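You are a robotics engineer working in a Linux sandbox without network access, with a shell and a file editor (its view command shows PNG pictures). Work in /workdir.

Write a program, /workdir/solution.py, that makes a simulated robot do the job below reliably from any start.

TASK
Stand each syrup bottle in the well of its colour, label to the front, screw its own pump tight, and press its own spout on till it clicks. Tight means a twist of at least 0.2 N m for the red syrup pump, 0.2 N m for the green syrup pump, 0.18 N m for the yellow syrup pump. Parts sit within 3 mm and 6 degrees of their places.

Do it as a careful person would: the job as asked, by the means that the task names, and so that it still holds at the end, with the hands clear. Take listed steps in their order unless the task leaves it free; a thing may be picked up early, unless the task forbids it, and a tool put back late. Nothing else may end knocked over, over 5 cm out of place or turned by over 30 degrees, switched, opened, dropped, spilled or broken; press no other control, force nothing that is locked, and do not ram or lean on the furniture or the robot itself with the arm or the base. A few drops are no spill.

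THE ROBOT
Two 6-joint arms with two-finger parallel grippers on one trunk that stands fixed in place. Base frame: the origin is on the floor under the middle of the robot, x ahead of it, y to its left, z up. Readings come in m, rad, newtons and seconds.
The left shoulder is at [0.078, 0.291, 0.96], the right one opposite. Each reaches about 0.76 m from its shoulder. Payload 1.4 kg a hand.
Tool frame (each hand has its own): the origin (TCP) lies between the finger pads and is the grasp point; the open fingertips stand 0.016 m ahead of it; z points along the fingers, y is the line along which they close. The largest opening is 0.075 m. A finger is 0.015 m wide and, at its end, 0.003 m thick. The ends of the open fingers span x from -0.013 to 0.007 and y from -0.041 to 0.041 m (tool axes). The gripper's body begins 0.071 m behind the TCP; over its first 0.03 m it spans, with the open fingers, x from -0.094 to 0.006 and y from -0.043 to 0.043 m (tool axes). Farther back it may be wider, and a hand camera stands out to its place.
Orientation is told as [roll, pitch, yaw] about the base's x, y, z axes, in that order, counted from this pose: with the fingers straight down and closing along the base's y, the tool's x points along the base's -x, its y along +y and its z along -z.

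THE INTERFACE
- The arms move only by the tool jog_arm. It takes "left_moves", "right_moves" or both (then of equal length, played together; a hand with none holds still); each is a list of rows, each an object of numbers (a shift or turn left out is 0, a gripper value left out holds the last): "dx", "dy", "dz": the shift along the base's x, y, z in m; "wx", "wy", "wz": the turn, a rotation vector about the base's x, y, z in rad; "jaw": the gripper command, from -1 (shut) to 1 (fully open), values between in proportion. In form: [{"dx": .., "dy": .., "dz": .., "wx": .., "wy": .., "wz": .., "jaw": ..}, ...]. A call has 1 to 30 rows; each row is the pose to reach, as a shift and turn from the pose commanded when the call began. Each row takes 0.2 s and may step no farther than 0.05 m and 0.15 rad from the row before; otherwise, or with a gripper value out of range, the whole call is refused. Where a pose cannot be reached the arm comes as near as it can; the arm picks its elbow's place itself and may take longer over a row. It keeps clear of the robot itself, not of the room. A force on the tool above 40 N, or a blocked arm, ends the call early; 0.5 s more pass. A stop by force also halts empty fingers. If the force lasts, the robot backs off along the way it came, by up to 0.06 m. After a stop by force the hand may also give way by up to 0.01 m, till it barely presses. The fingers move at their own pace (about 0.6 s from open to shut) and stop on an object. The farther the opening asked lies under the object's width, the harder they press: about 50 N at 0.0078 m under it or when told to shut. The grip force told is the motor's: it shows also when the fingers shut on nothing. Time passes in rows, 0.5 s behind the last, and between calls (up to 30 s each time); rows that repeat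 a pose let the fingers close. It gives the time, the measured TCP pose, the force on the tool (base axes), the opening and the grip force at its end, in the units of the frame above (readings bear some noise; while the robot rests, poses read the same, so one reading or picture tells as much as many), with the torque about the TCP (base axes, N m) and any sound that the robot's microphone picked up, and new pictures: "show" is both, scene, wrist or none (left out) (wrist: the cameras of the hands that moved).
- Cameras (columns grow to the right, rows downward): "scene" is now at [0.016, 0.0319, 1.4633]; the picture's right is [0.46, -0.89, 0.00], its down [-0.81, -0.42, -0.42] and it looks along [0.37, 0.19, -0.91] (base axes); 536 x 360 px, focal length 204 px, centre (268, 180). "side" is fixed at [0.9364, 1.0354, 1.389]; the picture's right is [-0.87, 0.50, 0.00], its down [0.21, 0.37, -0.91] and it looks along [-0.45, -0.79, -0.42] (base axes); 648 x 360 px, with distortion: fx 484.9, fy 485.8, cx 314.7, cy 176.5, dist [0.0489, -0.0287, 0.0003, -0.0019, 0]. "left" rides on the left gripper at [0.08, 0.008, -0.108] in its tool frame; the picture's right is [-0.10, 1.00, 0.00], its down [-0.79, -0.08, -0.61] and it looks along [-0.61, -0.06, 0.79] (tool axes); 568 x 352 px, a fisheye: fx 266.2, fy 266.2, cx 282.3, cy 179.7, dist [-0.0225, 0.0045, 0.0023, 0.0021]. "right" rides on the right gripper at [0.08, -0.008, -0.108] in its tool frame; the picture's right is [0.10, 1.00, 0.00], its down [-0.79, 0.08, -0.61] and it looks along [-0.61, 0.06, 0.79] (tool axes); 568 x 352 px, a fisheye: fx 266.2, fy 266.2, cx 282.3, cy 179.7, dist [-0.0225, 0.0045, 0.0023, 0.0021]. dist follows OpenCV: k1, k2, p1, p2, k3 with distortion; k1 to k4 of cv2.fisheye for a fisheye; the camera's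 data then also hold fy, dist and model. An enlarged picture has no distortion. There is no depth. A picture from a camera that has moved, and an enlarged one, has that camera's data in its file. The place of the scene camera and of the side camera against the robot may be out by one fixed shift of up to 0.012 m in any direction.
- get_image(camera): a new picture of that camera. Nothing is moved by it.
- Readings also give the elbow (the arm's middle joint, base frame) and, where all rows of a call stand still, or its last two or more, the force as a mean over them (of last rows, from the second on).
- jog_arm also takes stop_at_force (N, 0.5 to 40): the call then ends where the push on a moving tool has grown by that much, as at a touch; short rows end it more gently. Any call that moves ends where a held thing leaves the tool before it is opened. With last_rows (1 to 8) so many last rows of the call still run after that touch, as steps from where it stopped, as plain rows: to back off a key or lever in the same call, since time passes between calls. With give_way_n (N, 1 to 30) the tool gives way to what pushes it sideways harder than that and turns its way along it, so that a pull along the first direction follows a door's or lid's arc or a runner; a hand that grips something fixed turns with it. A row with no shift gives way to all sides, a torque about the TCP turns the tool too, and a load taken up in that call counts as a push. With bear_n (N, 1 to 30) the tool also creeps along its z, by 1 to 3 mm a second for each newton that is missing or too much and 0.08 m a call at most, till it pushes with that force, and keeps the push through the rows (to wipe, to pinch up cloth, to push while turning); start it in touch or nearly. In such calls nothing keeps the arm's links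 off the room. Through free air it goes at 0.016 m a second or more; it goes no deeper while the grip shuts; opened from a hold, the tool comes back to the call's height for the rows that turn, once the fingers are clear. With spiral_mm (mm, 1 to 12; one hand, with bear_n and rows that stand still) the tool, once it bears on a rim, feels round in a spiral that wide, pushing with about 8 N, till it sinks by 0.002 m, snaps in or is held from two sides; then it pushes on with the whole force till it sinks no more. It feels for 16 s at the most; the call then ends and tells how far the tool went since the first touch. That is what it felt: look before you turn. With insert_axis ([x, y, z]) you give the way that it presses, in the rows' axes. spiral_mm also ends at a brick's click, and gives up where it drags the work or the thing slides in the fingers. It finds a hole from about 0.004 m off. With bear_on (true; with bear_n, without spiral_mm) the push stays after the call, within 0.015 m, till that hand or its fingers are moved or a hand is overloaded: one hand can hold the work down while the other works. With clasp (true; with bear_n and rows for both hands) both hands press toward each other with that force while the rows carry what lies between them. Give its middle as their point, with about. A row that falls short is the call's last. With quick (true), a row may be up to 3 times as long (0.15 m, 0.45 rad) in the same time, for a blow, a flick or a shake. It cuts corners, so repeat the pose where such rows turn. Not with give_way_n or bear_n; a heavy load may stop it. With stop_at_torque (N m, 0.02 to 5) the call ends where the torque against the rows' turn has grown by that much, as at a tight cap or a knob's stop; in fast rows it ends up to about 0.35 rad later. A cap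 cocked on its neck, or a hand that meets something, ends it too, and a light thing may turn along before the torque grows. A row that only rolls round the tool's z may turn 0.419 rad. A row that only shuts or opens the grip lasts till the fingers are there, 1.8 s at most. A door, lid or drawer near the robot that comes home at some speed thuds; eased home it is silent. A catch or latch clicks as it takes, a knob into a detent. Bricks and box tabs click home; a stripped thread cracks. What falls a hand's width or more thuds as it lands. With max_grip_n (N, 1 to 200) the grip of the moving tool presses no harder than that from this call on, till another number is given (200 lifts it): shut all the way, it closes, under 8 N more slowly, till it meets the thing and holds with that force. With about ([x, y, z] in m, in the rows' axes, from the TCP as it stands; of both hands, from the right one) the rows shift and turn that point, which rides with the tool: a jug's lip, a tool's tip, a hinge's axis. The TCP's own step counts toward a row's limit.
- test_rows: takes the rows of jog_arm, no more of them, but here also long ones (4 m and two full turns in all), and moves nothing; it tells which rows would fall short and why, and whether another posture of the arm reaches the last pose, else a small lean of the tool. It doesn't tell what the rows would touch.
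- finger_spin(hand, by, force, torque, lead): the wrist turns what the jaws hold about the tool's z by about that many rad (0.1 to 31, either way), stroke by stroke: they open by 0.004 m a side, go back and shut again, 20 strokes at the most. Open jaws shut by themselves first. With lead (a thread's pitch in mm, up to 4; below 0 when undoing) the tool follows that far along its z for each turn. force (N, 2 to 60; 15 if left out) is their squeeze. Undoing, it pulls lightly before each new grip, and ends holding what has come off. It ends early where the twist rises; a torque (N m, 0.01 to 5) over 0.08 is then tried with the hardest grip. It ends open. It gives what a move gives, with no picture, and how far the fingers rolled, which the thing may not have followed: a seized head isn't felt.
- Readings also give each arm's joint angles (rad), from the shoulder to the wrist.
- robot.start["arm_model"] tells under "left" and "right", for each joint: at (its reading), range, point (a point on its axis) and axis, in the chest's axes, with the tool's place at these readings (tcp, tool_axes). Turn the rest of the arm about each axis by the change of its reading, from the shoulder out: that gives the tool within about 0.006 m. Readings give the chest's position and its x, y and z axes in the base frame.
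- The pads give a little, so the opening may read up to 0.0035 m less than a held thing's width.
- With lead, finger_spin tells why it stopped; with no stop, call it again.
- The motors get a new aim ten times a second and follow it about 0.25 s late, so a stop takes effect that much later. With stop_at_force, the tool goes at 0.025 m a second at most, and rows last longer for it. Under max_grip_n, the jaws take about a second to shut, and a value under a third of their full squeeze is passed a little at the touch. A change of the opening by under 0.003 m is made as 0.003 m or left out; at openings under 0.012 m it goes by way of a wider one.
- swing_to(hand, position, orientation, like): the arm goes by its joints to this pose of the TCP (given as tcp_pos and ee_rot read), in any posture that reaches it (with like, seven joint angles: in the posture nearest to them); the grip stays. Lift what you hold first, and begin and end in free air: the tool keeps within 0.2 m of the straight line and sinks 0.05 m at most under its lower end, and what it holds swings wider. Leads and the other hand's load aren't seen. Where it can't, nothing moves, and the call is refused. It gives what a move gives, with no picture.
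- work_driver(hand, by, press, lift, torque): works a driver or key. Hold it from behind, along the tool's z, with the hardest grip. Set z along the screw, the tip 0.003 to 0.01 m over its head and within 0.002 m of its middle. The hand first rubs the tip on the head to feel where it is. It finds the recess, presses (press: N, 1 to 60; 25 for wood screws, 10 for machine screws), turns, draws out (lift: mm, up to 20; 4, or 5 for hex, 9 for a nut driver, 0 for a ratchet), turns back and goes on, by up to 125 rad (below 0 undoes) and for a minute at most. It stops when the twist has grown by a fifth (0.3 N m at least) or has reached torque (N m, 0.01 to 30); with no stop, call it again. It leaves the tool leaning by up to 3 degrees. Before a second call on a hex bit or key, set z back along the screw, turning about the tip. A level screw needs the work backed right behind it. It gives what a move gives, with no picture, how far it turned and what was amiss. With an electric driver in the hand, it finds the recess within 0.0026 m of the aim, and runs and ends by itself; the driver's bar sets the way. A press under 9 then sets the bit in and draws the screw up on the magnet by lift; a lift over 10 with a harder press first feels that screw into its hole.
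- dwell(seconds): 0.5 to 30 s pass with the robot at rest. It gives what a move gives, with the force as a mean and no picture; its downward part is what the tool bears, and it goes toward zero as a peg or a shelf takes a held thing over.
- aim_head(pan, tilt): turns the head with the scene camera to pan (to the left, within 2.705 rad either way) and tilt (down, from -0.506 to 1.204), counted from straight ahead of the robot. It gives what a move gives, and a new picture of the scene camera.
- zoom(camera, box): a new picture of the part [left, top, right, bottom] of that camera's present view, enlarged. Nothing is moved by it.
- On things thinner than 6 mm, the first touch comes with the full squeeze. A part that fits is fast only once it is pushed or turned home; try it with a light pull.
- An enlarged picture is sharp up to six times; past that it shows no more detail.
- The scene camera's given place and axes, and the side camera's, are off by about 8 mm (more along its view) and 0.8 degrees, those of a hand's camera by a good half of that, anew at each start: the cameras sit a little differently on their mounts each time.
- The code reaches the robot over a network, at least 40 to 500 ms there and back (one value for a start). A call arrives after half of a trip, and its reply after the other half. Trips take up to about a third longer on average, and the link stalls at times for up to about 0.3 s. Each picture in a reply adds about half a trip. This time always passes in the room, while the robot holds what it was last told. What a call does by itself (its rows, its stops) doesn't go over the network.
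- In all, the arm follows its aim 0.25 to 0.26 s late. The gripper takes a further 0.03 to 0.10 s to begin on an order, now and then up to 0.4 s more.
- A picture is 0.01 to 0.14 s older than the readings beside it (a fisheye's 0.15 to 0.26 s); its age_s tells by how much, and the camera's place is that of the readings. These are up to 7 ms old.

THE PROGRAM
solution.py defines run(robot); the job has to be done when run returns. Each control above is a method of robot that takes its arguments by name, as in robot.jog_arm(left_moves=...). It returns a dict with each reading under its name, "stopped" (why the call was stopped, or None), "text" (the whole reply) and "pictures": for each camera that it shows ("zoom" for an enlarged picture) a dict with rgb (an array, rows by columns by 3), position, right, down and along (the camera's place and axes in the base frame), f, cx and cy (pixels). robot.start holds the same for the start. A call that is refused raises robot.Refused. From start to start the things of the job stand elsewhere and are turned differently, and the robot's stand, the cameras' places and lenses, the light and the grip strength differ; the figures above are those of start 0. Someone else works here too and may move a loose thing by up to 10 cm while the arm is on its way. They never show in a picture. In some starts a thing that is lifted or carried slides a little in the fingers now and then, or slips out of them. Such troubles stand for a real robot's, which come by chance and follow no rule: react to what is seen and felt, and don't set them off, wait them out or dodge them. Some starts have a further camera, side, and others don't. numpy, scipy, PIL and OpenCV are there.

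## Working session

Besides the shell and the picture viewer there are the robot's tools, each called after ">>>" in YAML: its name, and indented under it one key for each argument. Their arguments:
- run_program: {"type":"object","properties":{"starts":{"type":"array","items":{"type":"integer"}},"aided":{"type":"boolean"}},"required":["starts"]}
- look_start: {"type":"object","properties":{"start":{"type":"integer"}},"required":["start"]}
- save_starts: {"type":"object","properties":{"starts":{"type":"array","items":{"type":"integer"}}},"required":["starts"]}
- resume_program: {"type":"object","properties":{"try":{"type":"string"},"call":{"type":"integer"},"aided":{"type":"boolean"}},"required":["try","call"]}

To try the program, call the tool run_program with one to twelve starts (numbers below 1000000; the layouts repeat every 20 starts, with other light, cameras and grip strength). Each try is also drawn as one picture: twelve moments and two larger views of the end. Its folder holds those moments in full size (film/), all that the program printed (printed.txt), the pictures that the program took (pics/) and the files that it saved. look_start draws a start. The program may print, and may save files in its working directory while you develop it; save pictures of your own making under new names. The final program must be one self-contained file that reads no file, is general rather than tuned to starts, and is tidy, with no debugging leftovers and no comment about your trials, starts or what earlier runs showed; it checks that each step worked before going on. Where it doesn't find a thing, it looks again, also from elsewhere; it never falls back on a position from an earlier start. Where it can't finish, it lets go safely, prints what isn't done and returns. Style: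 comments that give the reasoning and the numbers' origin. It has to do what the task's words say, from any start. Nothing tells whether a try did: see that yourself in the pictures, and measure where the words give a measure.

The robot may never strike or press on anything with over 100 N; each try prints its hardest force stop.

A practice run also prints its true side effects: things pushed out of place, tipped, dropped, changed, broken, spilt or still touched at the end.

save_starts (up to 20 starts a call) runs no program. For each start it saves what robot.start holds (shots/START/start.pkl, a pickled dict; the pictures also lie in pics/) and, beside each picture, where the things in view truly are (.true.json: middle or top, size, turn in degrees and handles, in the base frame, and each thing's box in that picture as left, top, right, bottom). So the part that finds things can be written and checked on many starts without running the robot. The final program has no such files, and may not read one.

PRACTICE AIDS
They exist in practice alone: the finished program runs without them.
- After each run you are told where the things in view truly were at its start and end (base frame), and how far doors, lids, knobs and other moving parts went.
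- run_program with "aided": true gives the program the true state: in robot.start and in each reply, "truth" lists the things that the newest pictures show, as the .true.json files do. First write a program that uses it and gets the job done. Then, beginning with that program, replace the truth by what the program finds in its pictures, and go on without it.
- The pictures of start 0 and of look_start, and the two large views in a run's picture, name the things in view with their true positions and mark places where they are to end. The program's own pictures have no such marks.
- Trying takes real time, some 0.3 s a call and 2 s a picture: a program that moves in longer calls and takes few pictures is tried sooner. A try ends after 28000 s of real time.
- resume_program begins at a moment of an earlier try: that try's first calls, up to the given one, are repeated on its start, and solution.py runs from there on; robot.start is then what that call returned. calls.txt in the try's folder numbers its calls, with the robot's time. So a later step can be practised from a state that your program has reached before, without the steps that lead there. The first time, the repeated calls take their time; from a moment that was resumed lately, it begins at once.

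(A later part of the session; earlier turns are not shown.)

>>> run_program:
  starts: [58,79,52,65,78,59,63,68]
  aided: true

```text
start 58: the program ran to its end; ended at 375 s after 109 calls; force stops 0; side effects: syrup bottle red is still touched; picture: runs/038_start58/film.png
truly, at the start (base frame, m): syrup stand middle [0.483, 0.059, 0.749], turned 148.0 degrees; red syrup bottle middle [0.495, 0.352, 0.794], turned -94.0 degrees; green syrup bottle middle [0.575, 0.267, 0.794], turned -94.0 degrees; yellow syrup bottle middle [0.405, 0.278, 0.794], turned -94.0 degrees; red syrup pump middle [0.581, -0.222, 0.807], turned -93.0 degrees; red pump spout middle [0.413, -0.129, 0.745], turned -93.0 degrees; green syrup pump middle [0.412, -0.213, 0.807], turned -93.0 degrees; green pump spout middle [0.498, -0.133, 0.745], turned -93.0 degrees; yellow syrup pump middle [0.497, -0.217, 0.807], turned -93.0 degrees; yellow pump spout middle [0.583, -0.138, 0.745], turned -93.0 degrees; syrup bottle tray middle [0.493, 0.312, 0.735], turned -94.0 degrees; syrup pump tray middle [0.499, -0.175, 0.781], turned -93.0 degrees
truly, at the end (base frame, m): syrup stand middle [0.483, 0.059, 0.749], turned 148.0 degrees; red syrup bottle middle [0.558, 0.014, 0.842], turned 148.0 degrees; green syrup bottle middle [0.575, 0.267, 0.794], turned -94.0 degrees; yellow syrup bottle middle [0.405, 0.278, 0.794], turned -94.0 degrees; red syrup pump middle [0.581, -0.222, 0.807], turned -93.0 degrees; red pump spout middle [0.413, -0.129, 0.745], turned -93.0 degrees; green syrup pump middle [0.412, -0.213, 0.807], turned -93.0 degrees; green pump spout middle [0.498, -0.133, 0.745], turned -93.0 degrees; yellow syrup pump middle [0.497, -0.217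, 0.807], turned -93.0 degrees; yellow pump spout middle [0.583, -0.138, 0.745], turned -93.0 degrees; syrup pump tray middle [0.499, -0.175, 0.781], turned -93.0 degrees; syrup bar leaflet middle [0.814, 0.065, 0.863], turned -90.0 degrees; syrup bottle tray middle [0.493, 0.312, 0.735], turned -94.0 degrees; striped tea towel middle [0.771, -0.332, 0.753], its own corners [[0.815, -0.214, 0.731], [0.771, -0.351, 0.731], [0.696, -0.412, 0.731], [0.828, -0.328, 0.765]], 20% lying open

start 79: the program ran to its end; ended at 261 s after 109 calls; force stops 0; side effects: syrup bottle red is still touched; picture: runs/038_start79/film.png
truly, at the start (base frame, m): syrup stand middle [0.521, 0.067, 0.749], turned -139.0 degrees; red syrup bottle middle [0.481, 0.357, 0.794], turned -99.0 degrees; green syrup bottle middle [0.553, 0.265, 0.794], turned -99.0 degrees; yellow syrup bottle middle [0.385, 0.291, 0.794], turned -99.0 degrees; red syrup pump middle [0.576, -0.239, 0.807], turned -92.0 degrees; red pump spout middle [0.407, -0.148, 0.745], turned -92.0 degrees; green syrup pump middle [0.406, -0.232, 0.807], turned -92.0 degrees; green pump spout middle [0.492, -0.152, 0.745], turned -92.0 degrees; yellow syrup pump middle [0.491, -0.236, 0.807], turned -92.0 degrees; yellow pump spout middle [0.577, -0.155, 0.745], turned -92.0 degrees; syrup pump tray middle [0.493, -0.194, 0.781], turned -92.0 degrees; syrup bottle tray middle [0.475, 0.318, 0.735], turned -99.0 degrees
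truly, at the end (base frame, m): syrup stand middle [0.521, 0.067, 0.749], turned -139.0 degrees; red syrup bottle middle [0.59, 0.123, 0.844], turned -139.0 degrees; green syrup bottle middle [0.553, 0.265, 0.794], turned -99.0 degrees; yellow syrup bottle middle [0.385, 0.291, 0.794], turned -99.0 degrees; red syrup pump middle [0.576, -0.239, 0.807], turned -92.0 degrees; red pump spout middle [0.407, -0.148, 0.745], turned -92.0 degrees; green syrup pump middle [0.406, -0.232, 0.807], turned -92.0 degrees; green pump spout middle [0.492, -0.152, 0.745], turned -92.0 degrees; yellow syrup pump middle [0.491, -0.236, 0.807], turned -92.0 degrees; yellow pump spout middle [0.577, -0.155, 0.745], turned -92.0 degrees; syrup bar leaflet middle [0.793, 0.073, 0.863], turned -84.0 degrees; syrup bottle tray middle [0.475, 0.318, 0.735], turned -99.0 degrees; syrup pump tray middle [0.493, -0.194, 0.781], turned -92.0 degrees; small yellow t-shirt middle [0.787, 0.448, 0.764], its own corners (two of the hem, then the upper outer ends) [[0.717, 0.448, 0.732], [0.774, 0.448, 0.731], [0.815, 0.355, 0.731], [0.727, 0.53, 0.735]], the middle of its top edge [0.878, 0.442, 0.732], 21% lying open

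start 52: the program ran to its end; ended at 385 s after 154 calls; force stops 0; side effects: syrup bottle red is still touched; picture: runs/038_start52/film.png
truly, at the start (base frame, m): syrup stand middle [0.48, 0.168, 0.749], turned -113.0 degrees; red syrup bottle middle [0.435, 0.455, 0.794], turned -90.0 degrees; green syrup bottle middle [0.52, 0.375, 0.794], turned -90.0 degrees; yellow syrup bottle middle [0.35, 0.375, 0.794], turned -90.0 degrees; red syrup pump middle [0.535, -0.13, 0.807], turned -87.0 degrees; red pump spout middle [0.358, -0.054, 0.745], turned -87.0 degrees; green syrup pump middle [0.365, -0.138, 0.807], turned -87.0 degrees; green pump spout middle [0.443, -0.05, 0.745], turned -87.0 degrees; yellow syrup pump middle [0.45, -0.134, 0.807], turned -87.0 degrees; yellow pump spout middle [0.528, -0.046, 0.745], turned -87.0 degrees; syrup bottle tray middle [0.435, 0.415, 0.735], turned -90.0 degrees; syrup pump tray middle [0.448, -0.092, 0.781], turned -87.0 degrees
truly, at the end (base frame, m): syrup stand middle [0.481, 0.168, 0.749], turned -113.0 degrees; red syrup bottle middle [0.515, 0.247, 0.838], turned -113.0 degrees; green syrup bottle middle [0.52, 0.375, 0.794], turned -90.0 degrees; yellow syrup bottle middle [0.35, 0.375, 0.794], turned -90.0 degrees; red syrup pump middle [0.535, -0.13, 0.807], turned -87.0 degrees; red pump spout middle [0.358, -0.054, 0.745], turned -87.0 degrees; green syrup pump middle [0.365, -0.138, 0.807], turned -87.0 degrees; green pump spout middle [0.443, -0.05, 0.745], turned -87.0 degrees; yellow syrup pump middle [0.45, -0.134, 0.807], turned -87.0 degrees; yellow pump spout middle [0.528, -0.046, 0.745], turned -87.0 degrees; syrup bottle tray middle [0.435, 0.415, 0.735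], turned -90.0 degrees; syrup bar leaflet middle [0.747, 0.119, 0.863], turned -97.0 degrees; syrup pump tray middle [0.448, -0.092, 0.781], turned -87.0 degrees; small yellow t-shirt middle [0.737, 0.548, 0.764], its own corners (two of the hem, then the upper outer ends) [[0.667, 0.548, 0.732], [0.724, 0.548, 0.731], [0.765, 0.455, 0.731], [0.677, 0.63, 0.735]], the middle of its top edge [0.828, 0.542, 0.732], 21% lying open

start 65: the program ran to its end; ended at 376 s after 152 calls; force stops 0; side effects: syrup bottle red is still touched; picture: runs/038_start65/film.png
truly, at the start (base frame, m): syrup stand middle [0.504, 0.044, 0.749], turned -138.0 degrees; red syrup bottle middle [0.506, 0.338, 0.794], turned -93.0 degrees; green syrup bottle middle [0.587, 0.254, 0.794], turned -93.0 degrees; yellow syrup bottle middle [0.417, 0.262, 0.794], turned -93.0 degrees; red syrup pump middle [0.622, -0.225, 0.807], turned -89.0 degrees; red pump spout middle [0.448, -0.144, 0.745], turned -89.0 degrees; green syrup pump middle [0.452, -0.228, 0.807], turned -89.0 degrees; green pump spout middle [0.546, -0.147, 0.745], turned 170.0 degrees; yellow syrup pump middle [0.537, -0.226, 0.807], turned -89.0 degrees; yellow pump spout middle [0.618, -0.141, 0.745], turned -89.0 degrees; syrup pump tray middle [0.536, -0.184, 0.781], turned -89.0 degrees; syrup bottle tray middle [0.504, 0.298, 0.735], turned -93.0 degrees
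truly, at the end (base frame, m): syrup stand middle [0.504, 0.044, 0.749], turned -138.0 degrees; red syrup bottle middle [0.568, 0.1, 0.836], turned -138.0 degrees; green syrup bottle middle [0.587, 0.254, 0.794], turned -93.0 degrees; yellow syrup bottle middle [0.417, 0.262, 0.794], turned -93.0 degrees; red syrup pump middle [0.622, -0.225, 0.807], turned -89.0 degrees; red pump spout middle [0.448, -0.144, 0.745], turned -89.0 degrees; green syrup pump middle [0.452, -0.228, 0.807], turned -89.0 degrees; green pump spout middle [0.546, -0.147, 0.745], turned 170.0 degrees; yellow syrup pump middle [0.537, -0.226, 0.807], turned -89.0 degrees; yellow pump spout middle [0.618, -0.141, 0.745], turned -89.0 degrees; syrup bottle tray middle [0.504, 0.298, 0.735], turned -93.0 degrees; syrup bar leaflet middle [0.849, 0.057, 0.863], turned -74.0 degrees; syrup pump tray middle [0.536, -0.184, 0.781], turned -89.0 degrees; small yellow t-shirt middle [0.837, 0.448, 0.764], its own corners (two of the hem, then the upper outer ends) [[0.767, 0.448, 0.732], [0.824, 0.448, 0.731], [0.865, 0.355, 0.731], [0.777, 0.53, 0.735]], the middle of its top edge [0.928, 0.442, 0.732], 21% lying open

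start 78: the program ran to its end; ended at 354 s after 111 calls; force stops 0; side effects: syrup bottle red is still touched; picture: runs/038_start78/film.png
truly, at the start (base frame, m): syrup stand middle [0.483, 0.059, 0.749], turned 148.0 degrees; red syrup bottle middle [0.495, 0.352, 0.794], turned -94.0 degrees; green syrup bottle middle [0.575, 0.267, 0.794], turned -94.0 degrees; yellow syrup bottle middle [0.405, 0.278, 0.794], turned -94.0 degrees; red syrup pump middle [0.581, -0.222, 0.807], turned -93.0 degrees; red pump spout middle [0.413, -0.129, 0.745], turned -93.0 degrees; green syrup pump middle [0.412, -0.213, 0.807], turned -93.0 degrees; green pump spout middle [0.498, -0.133, 0.745], turned -93.0 degrees; yellow syrup pump middle [0.497, -0.217, 0.807], turned -93.0 degrees; yellow pump spout middle [0.583, -0.138, 0.745], turned -93.0 degrees; syrup bottle tray middle [0.493, 0.312, 0.735], turned -94.0 degrees; syrup pump tray middle [0.499, -0.175, 0.781], turned -93.0 degrees
truly, at the end (base frame, m): syrup stand middle [0.483, 0.059, 0.749], turned 148.0 degrees; red syrup bottle middle [0.558, 0.013, 0.843], turned 149.0 degrees; green syrup bottle middle [0.575, 0.267, 0.794], turned -94.0 degrees; yellow syrup bottle middle [0.405, 0.278, 0.794], turned -94.0 degrees; red syrup pump middle [0.581, -0.222, 0.807], turned -93.0 degrees; red pump spout middle [0.413, -0.129, 0.745], turned -93.0 degrees; green syrup pump middle [0.412, -0.213, 0.807], turned -93.0 degrees; green pump spout middle [0.498, -0.133, 0.745], turned -93.0 degrees; yellow syrup pump middle [0.497, -0.217, 0.807], turned -93.0 degrees; yellow pump spout middle [0.583, -0.138, 0.745], turned -93.0 degrees; syrup pump tray middle [0.499, -0.175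, 0.781], turned -93.0 degrees; syrup bar leaflet middle [0.814, 0.065, 0.863], turned -90.0 degrees; syrup bottle tray middle [0.493, 0.312, 0.735], turned -94.0 degrees; striped tea towel middle [0.771, -0.332, 0.753], its own corners [[0.815, -0.214, 0.731], [0.771, -0.351, 0.731], [0.696, -0.412, 0.731], [0.828, -0.328, 0.765]], 20% lying open

start 59: the program ran to its end; ended at 258 s after 109 calls; force stops 0; side effects: syrup bottle red is still touched; picture: runs/038_start59/film.png
truly, at the start (base frame, m): syrup stand middle [0.521, 0.067, 0.749], turned -139.0 degrees; red syrup bottle middle [0.481, 0.357, 0.794], turned -99.0 degrees; green syrup bottle middle [0.553, 0.265, 0.794], turned -99.0 degrees; yellow syrup bottle middle [0.385, 0.291, 0.794], turned -99.0 degrees; red syrup pump middle [0.576, -0.239, 0.807], turned -92.0 degrees; red pump spout middle [0.407, -0.148, 0.745], turned -92.0 degrees; green syrup pump middle [0.406, -0.232, 0.807], turned -92.0 degrees; green pump spout middle [0.492, -0.152, 0.745], turned -92.0 degrees; yellow syrup pump middle [0.491, -0.236, 0.807], turned -92.0 degrees; yellow pump spout middle [0.577, -0.155, 0.745], turned -92.0 degrees; syrup bottle tray middle [0.475, 0.318, 0.735], turned -99.0 degrees; syrup pump tray middle [0.493, -0.194, 0.781], turned -92.0 degrees
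truly, at the end (base frame, m): syrup stand middle [0.521, 0.067, 0.749], turned -139.0 degrees; red syrup bottle middle [0.587, 0.123, 0.838], turned -139.0 degrees; green syrup bottle middle [0.553, 0.265, 0.794], turned -99.0 degrees; yellow syrup bottle middle [0.385, 0.291, 0.794], turned -99.0 degrees; red syrup pump middle [0.576, -0.239, 0.807], turned -92.0 degrees; red pump spout middle [0.407, -0.148, 0.745], turned -92.0 degrees; green syrup pump middle [0.406, -0.232, 0.807], turned -92.0 degrees; green pump spout middle [0.492, -0.152, 0.745], turned -92.0 degrees; yellow syrup pump middle [0.491, -0.236, 0.807], turned -92.0 degrees; yellow pump spout middle [0.577, -0.155, 0.745], turned -92.0 degrees; syrup bar leaflet middle [0.793, 0.073, 0.863], turned -84.0 degrees; syrup bottle tray middle [0.475, 0.318, 0.735], turned -99.0 degrees; syrup pump tray middle [0.493, -0.194, 0.781], turned -92.0 degrees; small yellow t-shirt middle [0.787, 0.448, 0.764], its own corners (two of the hem, then the upper outer ends) [[0.717, 0.448, 0.732], [0.774, 0.448, 0.731], [0.815, 0.355, 0.731], [0.727, 0.53, 0.735]], the middle of its top edge [0.878, 0.442, 0.732], 21% lying open

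start 63: the program ran to its end; ended at 380 s after 153 calls; force stops 0; side effects: syrup bottle red is still touched; picture: runs/038_start63/film.png
truly, at the start (base frame, m): syrup stand middle [0.48, 0.014, 0.749], turned -139.0 degrees; red syrup bottle middle [0.493, 0.319, 0.794], turned -87.0 degrees; green syrup bottle middle [0.582, 0.244, 0.794], turned -87.0 degrees; yellow syrup bottle middle [0.412, 0.235, 0.794], turned -87.0 degrees; red syrup pump middle [0.587, -0.269, 0.807], turned -94.0 degrees; red pump spout middle [0.42, -0.173, 0.745], turned -94.0 degrees; green syrup pump middle [0.417, -0.257, 0.807], turned -94.0 degrees; green pump spout middle [0.515, -0.196, 0.745], turned -77.0 degrees; yellow syrup pump middle [0.502, -0.263, 0.807], turned -94.0 degrees; yellow pump spout middle [0.59, -0.185, 0.745], turned -94.0 degrees; syrup pump tray middle [0.505, -0.221, 0.781], turned -94.0 degrees; syrup bottle tray middle [0.495, 0.279, 0.735], turned -87.0 degrees
truly, at the end (base frame, m): syrup stand middle [0.48, 0.014, 0.749], turned -139.0 degrees; red syrup bottle middle [0.546, 0.067, 0.837], turned -139.0 degrees; green syrup bottle middle [0.582, 0.244, 0.794], turned -87.0 degrees; yellow syrup bottle middle [0.412, 0.235, 0.794], turned -87.0 degrees; red syrup pump middle [0.587, -0.269, 0.807], turned -94.0 degrees; red pump spout middle [0.42, -0.173, 0.745], turned -94.0 degrees; green syrup pump middle [0.417, -0.257, 0.807], turned -94.0 degrees; green pump spout middle [0.515, -0.196, 0.745], turned -77.0 degrees; yellow syrup pump middle [0.502, -0.263, 0.807], turned -94.0 degrees; yellow pump spout middle [0.59, -0.185, 0.745], turned -94.0 degrees; syrup bottle tray middle [0.495, 0.279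, 0.735], turned -87.0 degrees; syrup bar leaflet middle [0.823, -0.007, 0.863], turned -86.0 degrees; syrup pump tray middle [0.505, -0.221, 0.781], turned -94.0 degrees; small yellow t-shirt middle [0.787, 0.398, 0.764], its own corners (two of the hem, then the upper outer ends) [[0.717, 0.398, 0.732], [0.774, 0.398, 0.731], [0.815, 0.305, 0.731], [0.727, 0.48, 0.735]], the middle of its top edge [0.878, 0.392, 0.732], 21% lying open

start 68: the program ran to its end; ended at 466 s after 153 calls; force stops 0; side effects: syrup bottle yellow is still touched; picture: runs/038_start68/film.png
truly, at the start (base frame, m): syrup stand middle [0.446, 0.067, 0.749], turned 26.0 degrees; red syrup bottle middle [0.495, 0.362, 0.794], turned -85.0 degrees; green syrup bottle middle [0.586, 0.29, 0.794], turned -85.0 degrees; yellow syrup bottle middle [0.417, 0.275, 0.794], turned -85.0 degrees; red syrup pump middle [0.567, -0.211, 0.807], turned -88.0 degrees; red pump spout middle [0.392, -0.133, 0.745], turned -88.0 degrees; green syrup pump middle [0.397, -0.217, 0.807], turned -88.0 degrees; green pump spout middle [0.477, -0.13, 0.745], turned -88.0 degrees; yellow syrup pump middle [0.482, -0.214, 0.807], turned -88.0 degrees; yellow pump spout middle [0.562, -0.127, 0.745], turned -88.0 degrees; syrup bottle tray middle [0.498, 0.322, 0.735], turned -85.0 degrees; syrup pump tray middle [0.481, -0.172, 0.781], turned -88.0 degrees
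truly, at the end (base frame, m): syrup stand middle [0.446, 0.067, 0.749], turned 26.0 degrees; red syrup bottle middle [0.495, 0.362, 0.794], turned -85.0 degrees; green syrup bottle middle [0.586, 0.29, 0.794], turned -85.0 degrees; yellow syrup bottle middle [0.523, 0.103, 0.838], turned 25.0 degrees; red syrup pump middle [0.567, -0.211, 0.807], turned -88.0 degrees; red pump spout middle [0.392, -0.133, 0.745], turned -88.0 degrees; green syrup pump middle [0.397, -0.217, 0.807], turned -88.0 degrees; green pump spout middle [0.477, -0.13, 0.745], turned -88.0 degrees; yellow syrup pump middle [0.482, -0.214, 0.807], turned -88.0 degrees; yellow pump spout middle [0.562, -0.127, 0.745], turned -88.0 degrees; syrup bottle tray middle [0.498, 0.322, 0.735], turned -85.0 degrees; syrup bar leaflet middle [0.788, 0.063, 0.863], turned -99.0 degrees; syrup pump tray middle [0.481, -0.172, 0.781], turned -88.0 degrees; small yellow t-shirt middle [0.787, 0.448, 0.764], its own corners (two of the hem, then the upper outer ends) [[0.717, 0.448, 0.732], [0.774, 0.448, 0.731], [0.815, 0.355, 0.731], [0.727, 0.53, 0.735]], the middle of its top edge [0.878, 0.442, 0.732], 21% lying open
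```

```bash
cd /workdir; ls runs | tail -5; grep RES runs/038_*/log.txt | cut -c1-260
```

```text
038_start63
038_start65
038_start68
038_start78
038_start79
runs/038_start52/log.txt:RES r480 0 -1.0 A IN [ 8. 10. -2.][ 0. 1. 11.][-0. 1. 28.] 0/-1 1/1 1/0 3/-0 3/11 [0. 0.]
runs/038_start52/log.txt:RES r480 0 -1.0 B IN [10. 9. -4.][0. 1. 9.][ 0. -0. 28.] 2/-1 1/2 2/-1 1/-0 5/9 [0. 0.]
runs/038_start52/log.txt:RES r480 0 -1.0 C IN [ 9. 10. -2.][-0. 0. 7.][-0. -0. 27.] 3/-1 2/2 3/1 3/-1 3/9 [0. 0.]
runs/038_start52/log.txt:RES r480 1 -1.0 A IN [ 9. 9. -3.][-0. 1. 8.][-1. 1. 27.] 3/-1 0/1 2/0 3/0 3/10 [0. 0.]
runs/038_start52/log.txt:RES r480 1 -1.0 B IN [ 5. 10. 0.][-0. 0. 6.][ 0. 1. 28.] 2/-0 1/1 1/0 1/0 5/8 [0. 0.]
runs/038_start52/log.txt:RES r480 1 -1.0 C IN [ 9. 8. -4.][-0. 1. 7.][-0. 1. 27.] 3/1 2/1 1/0 2/-0 5/9 [0. 0.]
runs/038_start52/log.txt:RES r480 2 1.0 A IN [10. 9. -1.][ 3. 2. 13.][ 0. 1. 28.] 4/7 3/2 1/4 2/0 2/5 [0. 0.]
runs/038_start52/log.txt:RES r480 2 1.0 B IN [11. 9. -2.][-0. 2. 3.][-0. -0. 27.] 4/8 5/17 2/8 2/4 3/4 [1. 0.]
runs/038_start52/log.txt:RES r480 2 1.0 C IN [10. 10. -1.][ 3. 2. 15.][-1. -0. 27.] 4/9 3/3 4/10 4/8 5/15 [0. 0.]
runs/038_start58/log.txt:RES r562 0 -1.0 A OUT [ 9. 7. -1.][ 1. -1. 9.][-1. 16. 1.] 4/-0 2/0 4/7 6/14 9/23 [0. 0.]
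runs/038_start58/log.txt:RES r562 0 -1.0 B IN [10. 8. -3.][-1. -2. 2.][ 0. -0. 25.] 3/-0 1/2 3/1 4/-1 4/-1 [0. 0.]
runs/038_start58/log.txt:RES r562 0 -1.0 C IN [11. 8. -2.][-2. -3. 2.][ 0. -1. 25.] 3/0 2/4 4/0 1/-0 4/0 [0. 0.]
runs/038_start58/log.txt:RES r562 1 -1.0 A IN [ 8. 9. -3.][ 1. 0. 10.][ 1. -1. 27.] 3/-1 2/-1 3/-0 4/-0 2/9 [0. 0.]
runs/038_start58/log.txt:RES r562 1 -1.0 B IN [10. 8. -2.][-0. -1. 4.][-0. -1. 27.] 3/0 2/1 5/3 3/-0 5/0 [0. 0.]
runs/038_start58/log.txt:RES r562 1 -1.0 C IN [10. 9. -3.][-0. -1. 5.][-0. -1. 27.] 4/-1 2/0 3/0 4/-1 5/4 [0. 0.]
runs/038_start59/log.txt:RES r537 0 -1.0 A OUT [ 6. 10. 3.][-0. 1. 8.][10. 2. 2.] 3/-1 1/0 6/8 1/6 [0. 0.]
runs/038_start59/log.txt:RES r537 0 -1.0 B IN [ 7. 10. 1.][ 2. -0. 3.][ 2. 1. 22.] 4/-2 0/1 1/0 2/-2 5/8 [0. 0.]
runs/038_start59/log.txt:RES r537 0 -1.0 C IN [5. 7. 2.][-2. -1. 3.][-0. 1. 27.] 4/0 1/4 2/0 2/-1 3/3 [0. 0.]
runs/038_start59/log.txt:RES r537 1 -1.0 A IN [ 9. 8. -5.][ 0. 1. 11.][-0. 0. 27.] 4/0 1/1 2/-1 4/-0 5/8 [0. 0.]
runs/038_start59/log.txt:RES r537 1 -1.0 B OUT [ 7. 9. -3.][ -2. -10. 1.][ 23. -12. 1.] 0/1 2/6 5/11 6/15 7/22 [0. 0.]
runs/038_start59/log.txt:RES r537 1 -1.0 C IN [ 13. 5. -11.][-2. -1. 3.][-0. 0. 27.] 2/2 2/6 3/1 3/0 5/7 [0. 0.]
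runs/038_start63/log.txt:RES r543 0 -1.0 A IN [10. 11. -2.][ 0. 1. 11.][-0. -1. 28.] 3/-2 1/1 2/-0 2/0 3/8 [0. 0.]
runs/038_start63/log.txt:RES r543 0 -1.0 B IN [11. 9. -6.][0. 1. 8.][-0. -1. 28.] 2/0 1/1 3/0 3/-1 4/7 [0. 0.]
runs/038_start63/log.txt:RES r543 0 -1.0 C IN [ 9. 10. -2.][ 0. -1. 3.][-0. -1. 28.] 2/2 1/6 3/1 2/-1 4/3 [0. 0.]
runs/038_start63/log.txt:RES r543 1 -1.0 A OUT [9. 9. 0.][-0. 1. 7.][15. 1. 2.] 2/-1 2/0 4/9 5/14 9/25 [0. 0.]
runs/038_start63/log.txt:RES r543 1 -1.0 B IN [ 9. 11. -1.][-1. -0. 3.][-0. 1. 24.] 2/0 2/2 2/-1 2/0 3/-0 [0. 0.]
runs/038_start63/log.txt:RES r543 1 -1.0 C IN [ 9. 9. -1.][-1. 0. 5.][-0. 1. 27.] 2/-1 1/1 1/-1 0/-0 3/3 [0. 0.]
runs/038_start63/log.txt:RES r543 2 1.0 A IN [10. 10. -3.][-0. 5. 3.][-0. 1. 27.] 3/5 5/15 1/4 1/2 3/6 [0. 0.]
runs/038_start63/log.txt:RES r543 2 1.0 B IN [11. 10. -2.][ 2. 2. 14.][-0. 1. 28.] 5/1 2/2 3/8 2/7 6/14 [0. 0.]
runs/038_start63/log.txt:RES r543 2 1.0 C IN [12. 10. -0.][ 2. 2. 13.][-0. 0. 27.] 5/1 2/2 3/8 2/5 4/10 [0. 0.]
runs/038_start65/log.txt:RES r550 0 -1.0 A IN [ 7. 9. -2.][-0. 1. 8.][-1. -0. 28.] 1/-0 1/1 3/1 3/0 2/8 [0. 0.]
runs/038_start65/log.txt:RES r550 0 -1.0 B IN [ 9. 8. -6.][0. 0. 8.][ 0. -1. 28.] 3/2 2/2 3/1 2/-1 4/7 [0. 0.]
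runs/038_start65/log.txt:RES r550 0 -1.0 C IN [ 7. 10. -2.][-2. -3. 2.][ 0. -0. 27.] 2/0 1/5 3/0 2/0 4/-1 [0. 0.]
runs/038_start65/log.txt:RES r550 1 -1.0 A OUT [7. 9. 1.][-0. 1. 7.][13. 3. 1.] 3/-1 1/0 6/8 0/5 [0. 0.]
runs/038_start65/log.txt:RES r550 1 -1.0 B IN [ 7. 11. -3.][-1. -1. 3.][ 0. 1. 28.] 3/-0 1/3 2/0 3/-1 4/2 [0. 0.]
runs/038_start65/log.txt:RES r550 1 -1.0 C IN [6. 9. 2.][-2. -1. 3.][ 0. 1. 28.] 3/-1 1/3 1/-1 2/-1 5/4 [0. 0.]
runs/038_start65/log.txt:RES r550 2 1.0 A IN [11. 11. -2.][ 2. 1. 13.][ 1. -0. 27.] 4/0 1/1 1/1 2/-1 1/6 [0. 0.]
runs/038_start65/log.txt:RES r550 2 1.0 B IN [11. 8. -2.][ 2. 2. 12.][ 0. 0. 28.] 5/1 2/2 0/5 2/2 2/8 [0. 0.]
runs/038_start65/log.txt:RES r550 2 1.0 C IN [ 8. 11. -7.][ 2. 2. 12.][ 0. 0. 28.] 6/1 3/3 2/6 1/3 2/9 [0. 0.]
runs/038_start68/log.txt:RES r494 0 -1.0 A IN [7. 7. 4.][-0. -0. 10.][-0. 0. 26.] 2/-1 0/-0 1/-1 2/0 1/1 [0. 0.]
runs/038_start68/log.txt:RES r494 0 -1.0 B IN [8. 9. 2.][-0. -1. 5.][ 0. 0. 27.] 3/0 0/1 1/-1 2/-1 2/-0 [0. 0.]
runs/038_start68/log.txt:RES r494 0 -1.0 C IN [7. 8. 1.][-0. -1. 4.][ 1. 0. 27.] 2/0 2/1 2/2 1/-1 2/1 [0. 0.]
runs/038_start68/log.txt:RES r494 1 -1.0 A IN [ 7. 9. -3.][ 1. 1. 11.][ 1. -1. 28.] 2/-0 1/1 2/0 2/-0 3/7 [0. 0.]
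runs/038_start68/log.txt:RES r494 1 -1.0 B IN [12. 9. -2.][ 1. 1. 11.][-0. 0. 28.] 3/2 1/1 2/3 2/1 2/10 [0. 0.]
runs/038_start68/log.txt:RES r494 1 -1.0 C IN [12. 9. -1.][ 1. 1. 10.][-0. 0. 28.] 4/-0 3/2 1/4 2/0 3/6 [0. 0.]
runs/038_start68/log.txt:RES r494 2 1.0 A IN [ 9. 9. -5.][ 1. 2. 14.][ 1. -1. 28.] 0/0 1/1 2/3 2/-0 1/3 [0. 0.]
runs/038_start68/log.txt:RES r494 2 1.0 B IN [10. 11. -3.][0. 1. 9.][ 0. -0. 27.] 2/1 3/2 3/2 3/0 4/4 [0. 0.]
runs/038_start68/log.txt:RES r494 2 1.0 C IN [11. 8. -6.][ 1. 2. 11.][ 0. -1. 28.] 3/2 3/2 4/5 2/2 2/9 [0. 0.]
runs/038_start78/log.txt:RES r568 0 -1.0 A IN [11. 7. 1.][ 1. -0. 9.][-0. -1. 27.] 4/-0 1/1 2/0 4/-0 3/6 [0. 0.]
runs/038_start78/log.txt:RES r568 0 -1.0 B IN [11. 9. -2.][-2. -2. 6.][-0. 0. 28.] 3/0 1/1 3/0 3/0 4/0 [0. 0.]
runs/038_start78/log.txt:RES r568 0 -1.0 C IN [ 9. 8. -3.][-3. -3. 5.][-0. -0. 27.] 3/0 2/3 3/1 4/-1 4/1 [0. 0.]
runs/038_start78/log.txt:RES r568 1 -1.0 A IN [ 9. 9. -3.][ 0. 0. 11.][ 1. 0. 27.] 3/-1 1/-1 2/-1 3/0 1/8 [0. 0.]
runs/038_start78/log.txt:RES r568 1 -1.0 B IN [10. 7. 0.][-1. -2. 7.][ 1. 0. 27.] 4/-1 1/1 3/0 3/-0 4/1 [0. 0.]
runs/038_start78/log.txt:RES r568 1 -1.0 C IN [10. 7. 1.][-3. -2. 5.][-0. 0. 26.] 3/-0 2/3 2/0 4/-0 3/-0 [0. 0.]
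runs/038_start79/log.txt:RES r552 0 -1.0 A OUT [3. 8. 6.][-0. 1. 8.][3. 2. 6.] 1/-1 2/1 1/6 [0. 0.]
runs/038_start79/log.txt:RES r552 0 -1.0 B IN [ 7. 10. 4.][-1. 0. 6.][ 0. 1. 28.] 4/-3 1/1 2/0 2/-1 6/4 [0. 0.]
runs/038_start79/log.txt:RES r552 0 -1.0 C IN [11. 13. -4.][-1. 0. 5.][-0. 1. 27.] 4/-1 2/1 1/0 3/-0 5/6 [0. 0.]
runs/038_start79/log.txt:RES r552 1 -1.0 A IN [ 9. 8. -6.][ 1. 1. 13.][ 0. 1. 27.] 1/1 2/0 2/0 1/1 1/4 [0. 0.]
runs/038_start79/log.txt:RES r552 1 -1.0 B IN [10. 13. -3.][ 1. 1. 11.][-1. -0. 27.] 3/2 2/1 3/1 3/-0 4/10 [0. 0.]
runs/038_start79/log.txt:RES r552 1 -1.0 C IN [ 7. 10. -2.][-2. -1. 3.][ 0. -0. 27.] 3/1 2/4 4/-1 2/-0 4/1 [0. 0.]
```

```bash
cd /workdir; wc -l src/*; cat src/i_skills.py
```

```text
  115 src/a_geom.py
  173 src/b_shapes.py
  263 src/c_vision.py
  220 src/d_arm.py
  133 src/e_things.py
  201 src/f_plan.py
  173 src/g_bench.py
  247 src/h_hands.py
  232 src/i_skills.py
  212 src/j_job.py
 1969 total
# ---------------------------------------------------------------- putting things in their places

# The pumps need 0.2 N m, the joints' friction may add 0.15 to the reading, and at about 0.9
# the stand begins to turn on the table.
TWIST = 0.55


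def touch_down(hands, arm, height):
    """Lowers the load until it touches a top of about this height, and lets go."""
    def lowest():
        return carry(arm.load_pose, arm.load.points)[:, 2].min()

    # Friction in the joints may feign one touch, but not two at the same height.
    for _ in range(6):
        before = lowest()
        if not arm.shift((height - 30 * MM - before) * UP, 1.5 * MM, stop_at_force=6):
            break
        if before - lowest() < 1.5 * MM:
            place = [*arm.load_pose[:2, 3], height]
            return hands.let_go(arm, upright(place, yaw_of(arm.load_pose)))
    raise Setback(f"{arm.load} finds nothing to stand on")


def set_down(hands, arm, rest):
    """Stands the load on the table or a tray."""
    stand = hands.bench.stand
    hover = raised(rest.pose, 40 * MM) @ inverse(arm.hold)
    hands.travel(arm, backed(hover, LOOK_BACK / 2))
    if stand.known and arm.sees(arm.pose, stand.spots) > 0.4:
        hands.first_look(arm, stand)
    else:
        hands.picture(arm, [], 18 * MM)
    hands.travel(arm, raised(rest.pose, 25 * MM) @ inverse(arm.hold), 10 * MM)
    touch_down(hands, arm, rest.pose[2, 3])


def into_well(hands, arm, rest):
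    """Lowers a bottle into its well, one corner first.

    The well leaves less than 1 mm of play, which the arm can't hit. A leaning bottle's lowest
    corner goes in with room to spare; it is drawn into the well's corner, and there set upright.
    """
    bottle, stand = arm.load, rest.seat

    def hand(corner, lean, inset, depth):
        """The lowest corner lies `inset` mm inside the well's corner and `depth` mm under its rim."""
        foot = corner * BOTTLE_WIDTH / 2
        leaning = turn(lean * DEG * unit(np.cross(UP, corner)))
        return (rest.pose @ frame(foot - corner * inset * MM + (WELL_DEPTH - depth * MM) * UP, leaning)
                @ frame(-foot) @ inverse(arm.hold))

    def ease(corner):
        poses = np.array([hand(corner, 13, -3, 6), hand(corner, 13, 15, -28)])
        gap = gaps(hands.bench.columns(), poses, hand_balls(arm.opening)).min()
        # A corner on the camera's side keeps the hand's tilt from growing.
        return (min(arm.room(poses).min() / (10 * DEG), gap / (10 * MM), 1)
                - 0.1 * corner @ heading(azimuth_of(inverse(arm.hold))))

    corners = sorted(box((-1, 1), (-1, 1), (0,)), key=ease, reverse=True)
    corners = corners[:1] + [corner for corner in corners[1:] if ease(corner) > 0.3]
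    hands.draw_near(arm, stand, hand(corners[0], 13, 15, -28), raised(rest.pose, WELL_DEPTH)[:3, 3])
    for corner in (corners * 3)[:3]:
        for station in ((13, 15, -22), (13, 15, -10), (13, 8.5, -3)):
            arm.move([hand(corner, *station)], 3 * MM, stop_at_force=12)
            hands.look(arm, stand)
        bottle.seat = stand
        # At 13 degrees, the two corners beside the lowest are in from a depth of 8 mm on.
        for stages in ([(13, 3.5, 1), (13, -4, 7)], [(13, -4, 13)], [(6, -4, 18)], [(0, 0, 24)],
                       [(0, 0, 33)]):
            if arm.move([hand(corner, *stage) for stage in stages], 1.5 * MM, True, stop_at_force=12):
                break
        hands.look(arm, stand)
        if arm.load_pose[2, 3] - rest.pose[2, 3] < 8 * MM and apart(arm.load_pose, rest.pose)[1] < 8 * DEG:
            break
        hands.lift(arm)
    else:
        raise Setback(f"{bottle} has caught on its well")
    hands.let_go(arm, rest.pose, stand)
    hands.inspect(arm, bottle)
    if apart(bottle.pose, rest.pose)[0] > 3 * MM:
        raise Setback(f"{bottle} does not stand on the floor of its well")
    bottle.put(rest.pose, stand)
    bottle.fast = True


def into_hole(hands, arm, rest):
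    """Threads a pump's tube into a bottle or the rack, and lets the collar come to rest."""
    pump, seat = arm.load, rest.seat
    mouth = BOTTLE_HEIGHT - PUMP_LOOSE if seat.kind == "bottle" else 0
    spot = raised(rest.pose, mouth)[:3, 3]
    way = way_out(arm, rest.pose, spot)

    def hand(height):
        return way(height) @ inverse(arm.hold)

    hands.draw_near(arm, seat, hand(mouth + TUBE_LENGTH + 22 * MM), spot)
    arm.move([hand(mouth + TUBE_LENGTH + 8 * MM)], 3 * MM)
    if arm.sees(arm.pose, spot[None]):
        hands.look(arm, seat)
    arm.settle(hand(mouth + TUBE_LENGTH + 8 * MM), 2.5 * MM)
    pump.seat, arm.way = seat, way
    # The pump's thick body enters from 30 mm on.
    for heights in ((85, 65), (50, 35), (20,)):
        if arm.move([hand(height * MM) for height in heights], 5 * MM, stop_at_force=8):
            raise Setback(f"{pump} has met something on its way into {seat}")
        hands.look(arm, seat)
    # The collar goes over the neck from 6 mm on, if it is within 2 mm of the middle.
    for _ in range(4):
        for height in (13 * MM, 8.5 * MM):
            arm.shift(way(height)[:3, 3] - arm.load_pose[:3, 3], 2 * MM)
            hands.look(arm, seat)
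        arm.shift(0.5 * (rest.pose[:3, 3] - arm.load_pose[:3, 3]) * [1, 1, 0] - 13 * MM * UP,
                  1 * MM, stop_at_force=8)
        hands.look(arm, seat)
        if arm.load_pose[2, 3] - rest.pose[2, 3] < 3.5 * MM:
            return hands.let_go(arm, rest.pose, seat)
        arm.move([hand(20 * MM)], 3 * MM)
        hands.look(arm, seat)
    raise Setback(f"{pump} has caught on {seat}")


def tighten(hands, pump):
    """Screws a pump down stroke by stroke, until it is low enough and bears the twist."""
    arm, tilt, first, last = best_stroke(hands.arms, pump, hands.bench.columns(pump))
    stations, drifts = np.linspace(last, first, 3), np.zeros((3, 6))

    def hand(azimuth, down=0.0):
        drift = np.array([np.interp(azimuth, stations, values) for values in drifts.T])
        return nudged(frame(pump.pose[:3, 3] - down * UP) @ grip_on("pump", azimuth, tilt), drift)

    def now():
        return first + wrap(azimuth_of(arm.pose) - first)

    def sweep(end, step, down=0.0, touching=True, **options):
        azimuths = np.linspace(now(), end, int(abs(end - now()) / step) + 2)[1:]
        return arm.move([hand(azimuth, down) for azimuth in azimuths], 25 * MM, touching, **options)

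    def regrip():
        arm.grip(COLLAR_WIDTH + GAP)
        sweep(first, 7 * DEG, touching=False)
        hands.inspect(arm, pump)
        arm.settle(hand(first), 1.5 * MM)

    def twist_home():
        """Each 1.5 degrees past the thread's end wind the soft wrist up by about 0.18 N m."""
        for azimuth in np.arange(now(), last - 3 * DEG, -1.5 * DEG)[1:12]:
            arm.move([hand(azimuth, 1.5 * MM)], touching=True)
            if arm.torque[2] > TWIST:
                return True
        return False

    hands.approach(arm, pump, inverse(pump.pose) @ hand(first))
    # The arm's error drifts by up to 10 mm along a stroke, which would lift the bottle. A stroke
    # with open fingers measures that. Only the turn about the pump is left as it comes.
    needs = np.zeros((2, 6))
    for k in (1, 0):
        sweep(stations[k], 5 * DEG)
        hands.look(arm, pump)
        needs[k] = offset(arm.pose, arm.command)
    regrip()
    drifts[:2, :5] = (needs - (arm.lag - arm.error))[:, :5]
    # The thread takes three turns, and up to one more to catch.
    for stroke in range(int(5 * 2 * np.pi / (first - last))):
        hands.clasp(arm, pump)
        # A light push keeps the collar on the thread, which sinks by 0.7 mm a stroke at most.
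        bears = sweep(last, 3.2 * DEG, 1.5 * MM, stop_at_torque=0.25) and twist_home()
        regrip()
        if bears and pump.local[2, 3] < PUMP_TIGHT + 2 * MM:
            pump.local[:3, 3], pump.fast = PUMP_TIGHT * UP, True
            return hands.back_off(arm)
        if bears:
            # Stiff while still high, it is cross-threaded: turned back, it can catch anew.
            for _ in range(stroke + 2):
                sweep(last, 7 * DEG)
                hands.clasp(arm, pump)
                sweep(first, 3.2 * DEG)
                regrip()
            raise Setback(f"{pump} has jammed on its thread")
    raise Setback(f"{pump} does not come tight")


def onto_stem(hands, arm, rest):
    """Sets a spout on its stem and presses it home. It finds the stem from 1.5 mm off at most."""
    spout, pump = arm.load, rest.seat

    def hand(height):
        return raised(rest.pose, height) @ inverse(arm.hold)

    def lower(height, pace):
        arm.shift(raised(rest.pose, height)[:3, 3] - arm.load_pose[:3, 3], pace)

    def miss():
        return offset(rest.pose, arm.load_pose)

    hands.draw_near(arm, pump, hand(40 * MM), rest.pose[:3, 3])
    spout.seat = pump
    for _ in range(6):
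        arm.move([hand(28 * MM)], 3 * MM)
        hands.look(arm, pump)
        # The stem's tip stands 9.7 mm over the spout's place.
        for height in (19 * MM, 12.5 * MM):
            lower(height, 2 * MM)
            hands.look(arm, pump)
        if np.linalg.norm(miss()[3:]) > 3 * DEG:
            continue
        lower(5 * MM, 1 * MM)
        arm.push(arm.command, 8)
        hands.look(arm, pump)
        if miss()[2] < 4 * MM:
            break
    else:
        raise Setback(f"{spout} does not find its stem")
    press_home(hands, arm, rest)


def press_home(hands, arm, rest):
    """Presses a spout, which sits about 1 mm high on its stem, until it clicks."""
    spout, slack, arm.sounds = arm.load, arm.slack, []
    for force in range(10, 35, 4):
        arm.push(slack, force)
        if "snap" in arm.sounds or arm.force[2] > 33:
            break
    # Without some push left, the hand would spring back and lift the bottle by the spout.
    arm.push(slack, 4)
    spout.fast = "snap" in arm.sounds
    hands.let_go(arm, rest.pose, rest.seat)
    hands.inspect(arm, spout)
    if not spout.fast:
        raise Setback(f"{spout} does not click")
    distance, angle = apart(spout.pose, rest.pose)
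    if distance > 3 * MM or angle > 6 * DEG:
        print(f"{spout} has clicked, but seems {distance / MM:.0f} mm and {angle / DEG:.0f} degrees off")
```

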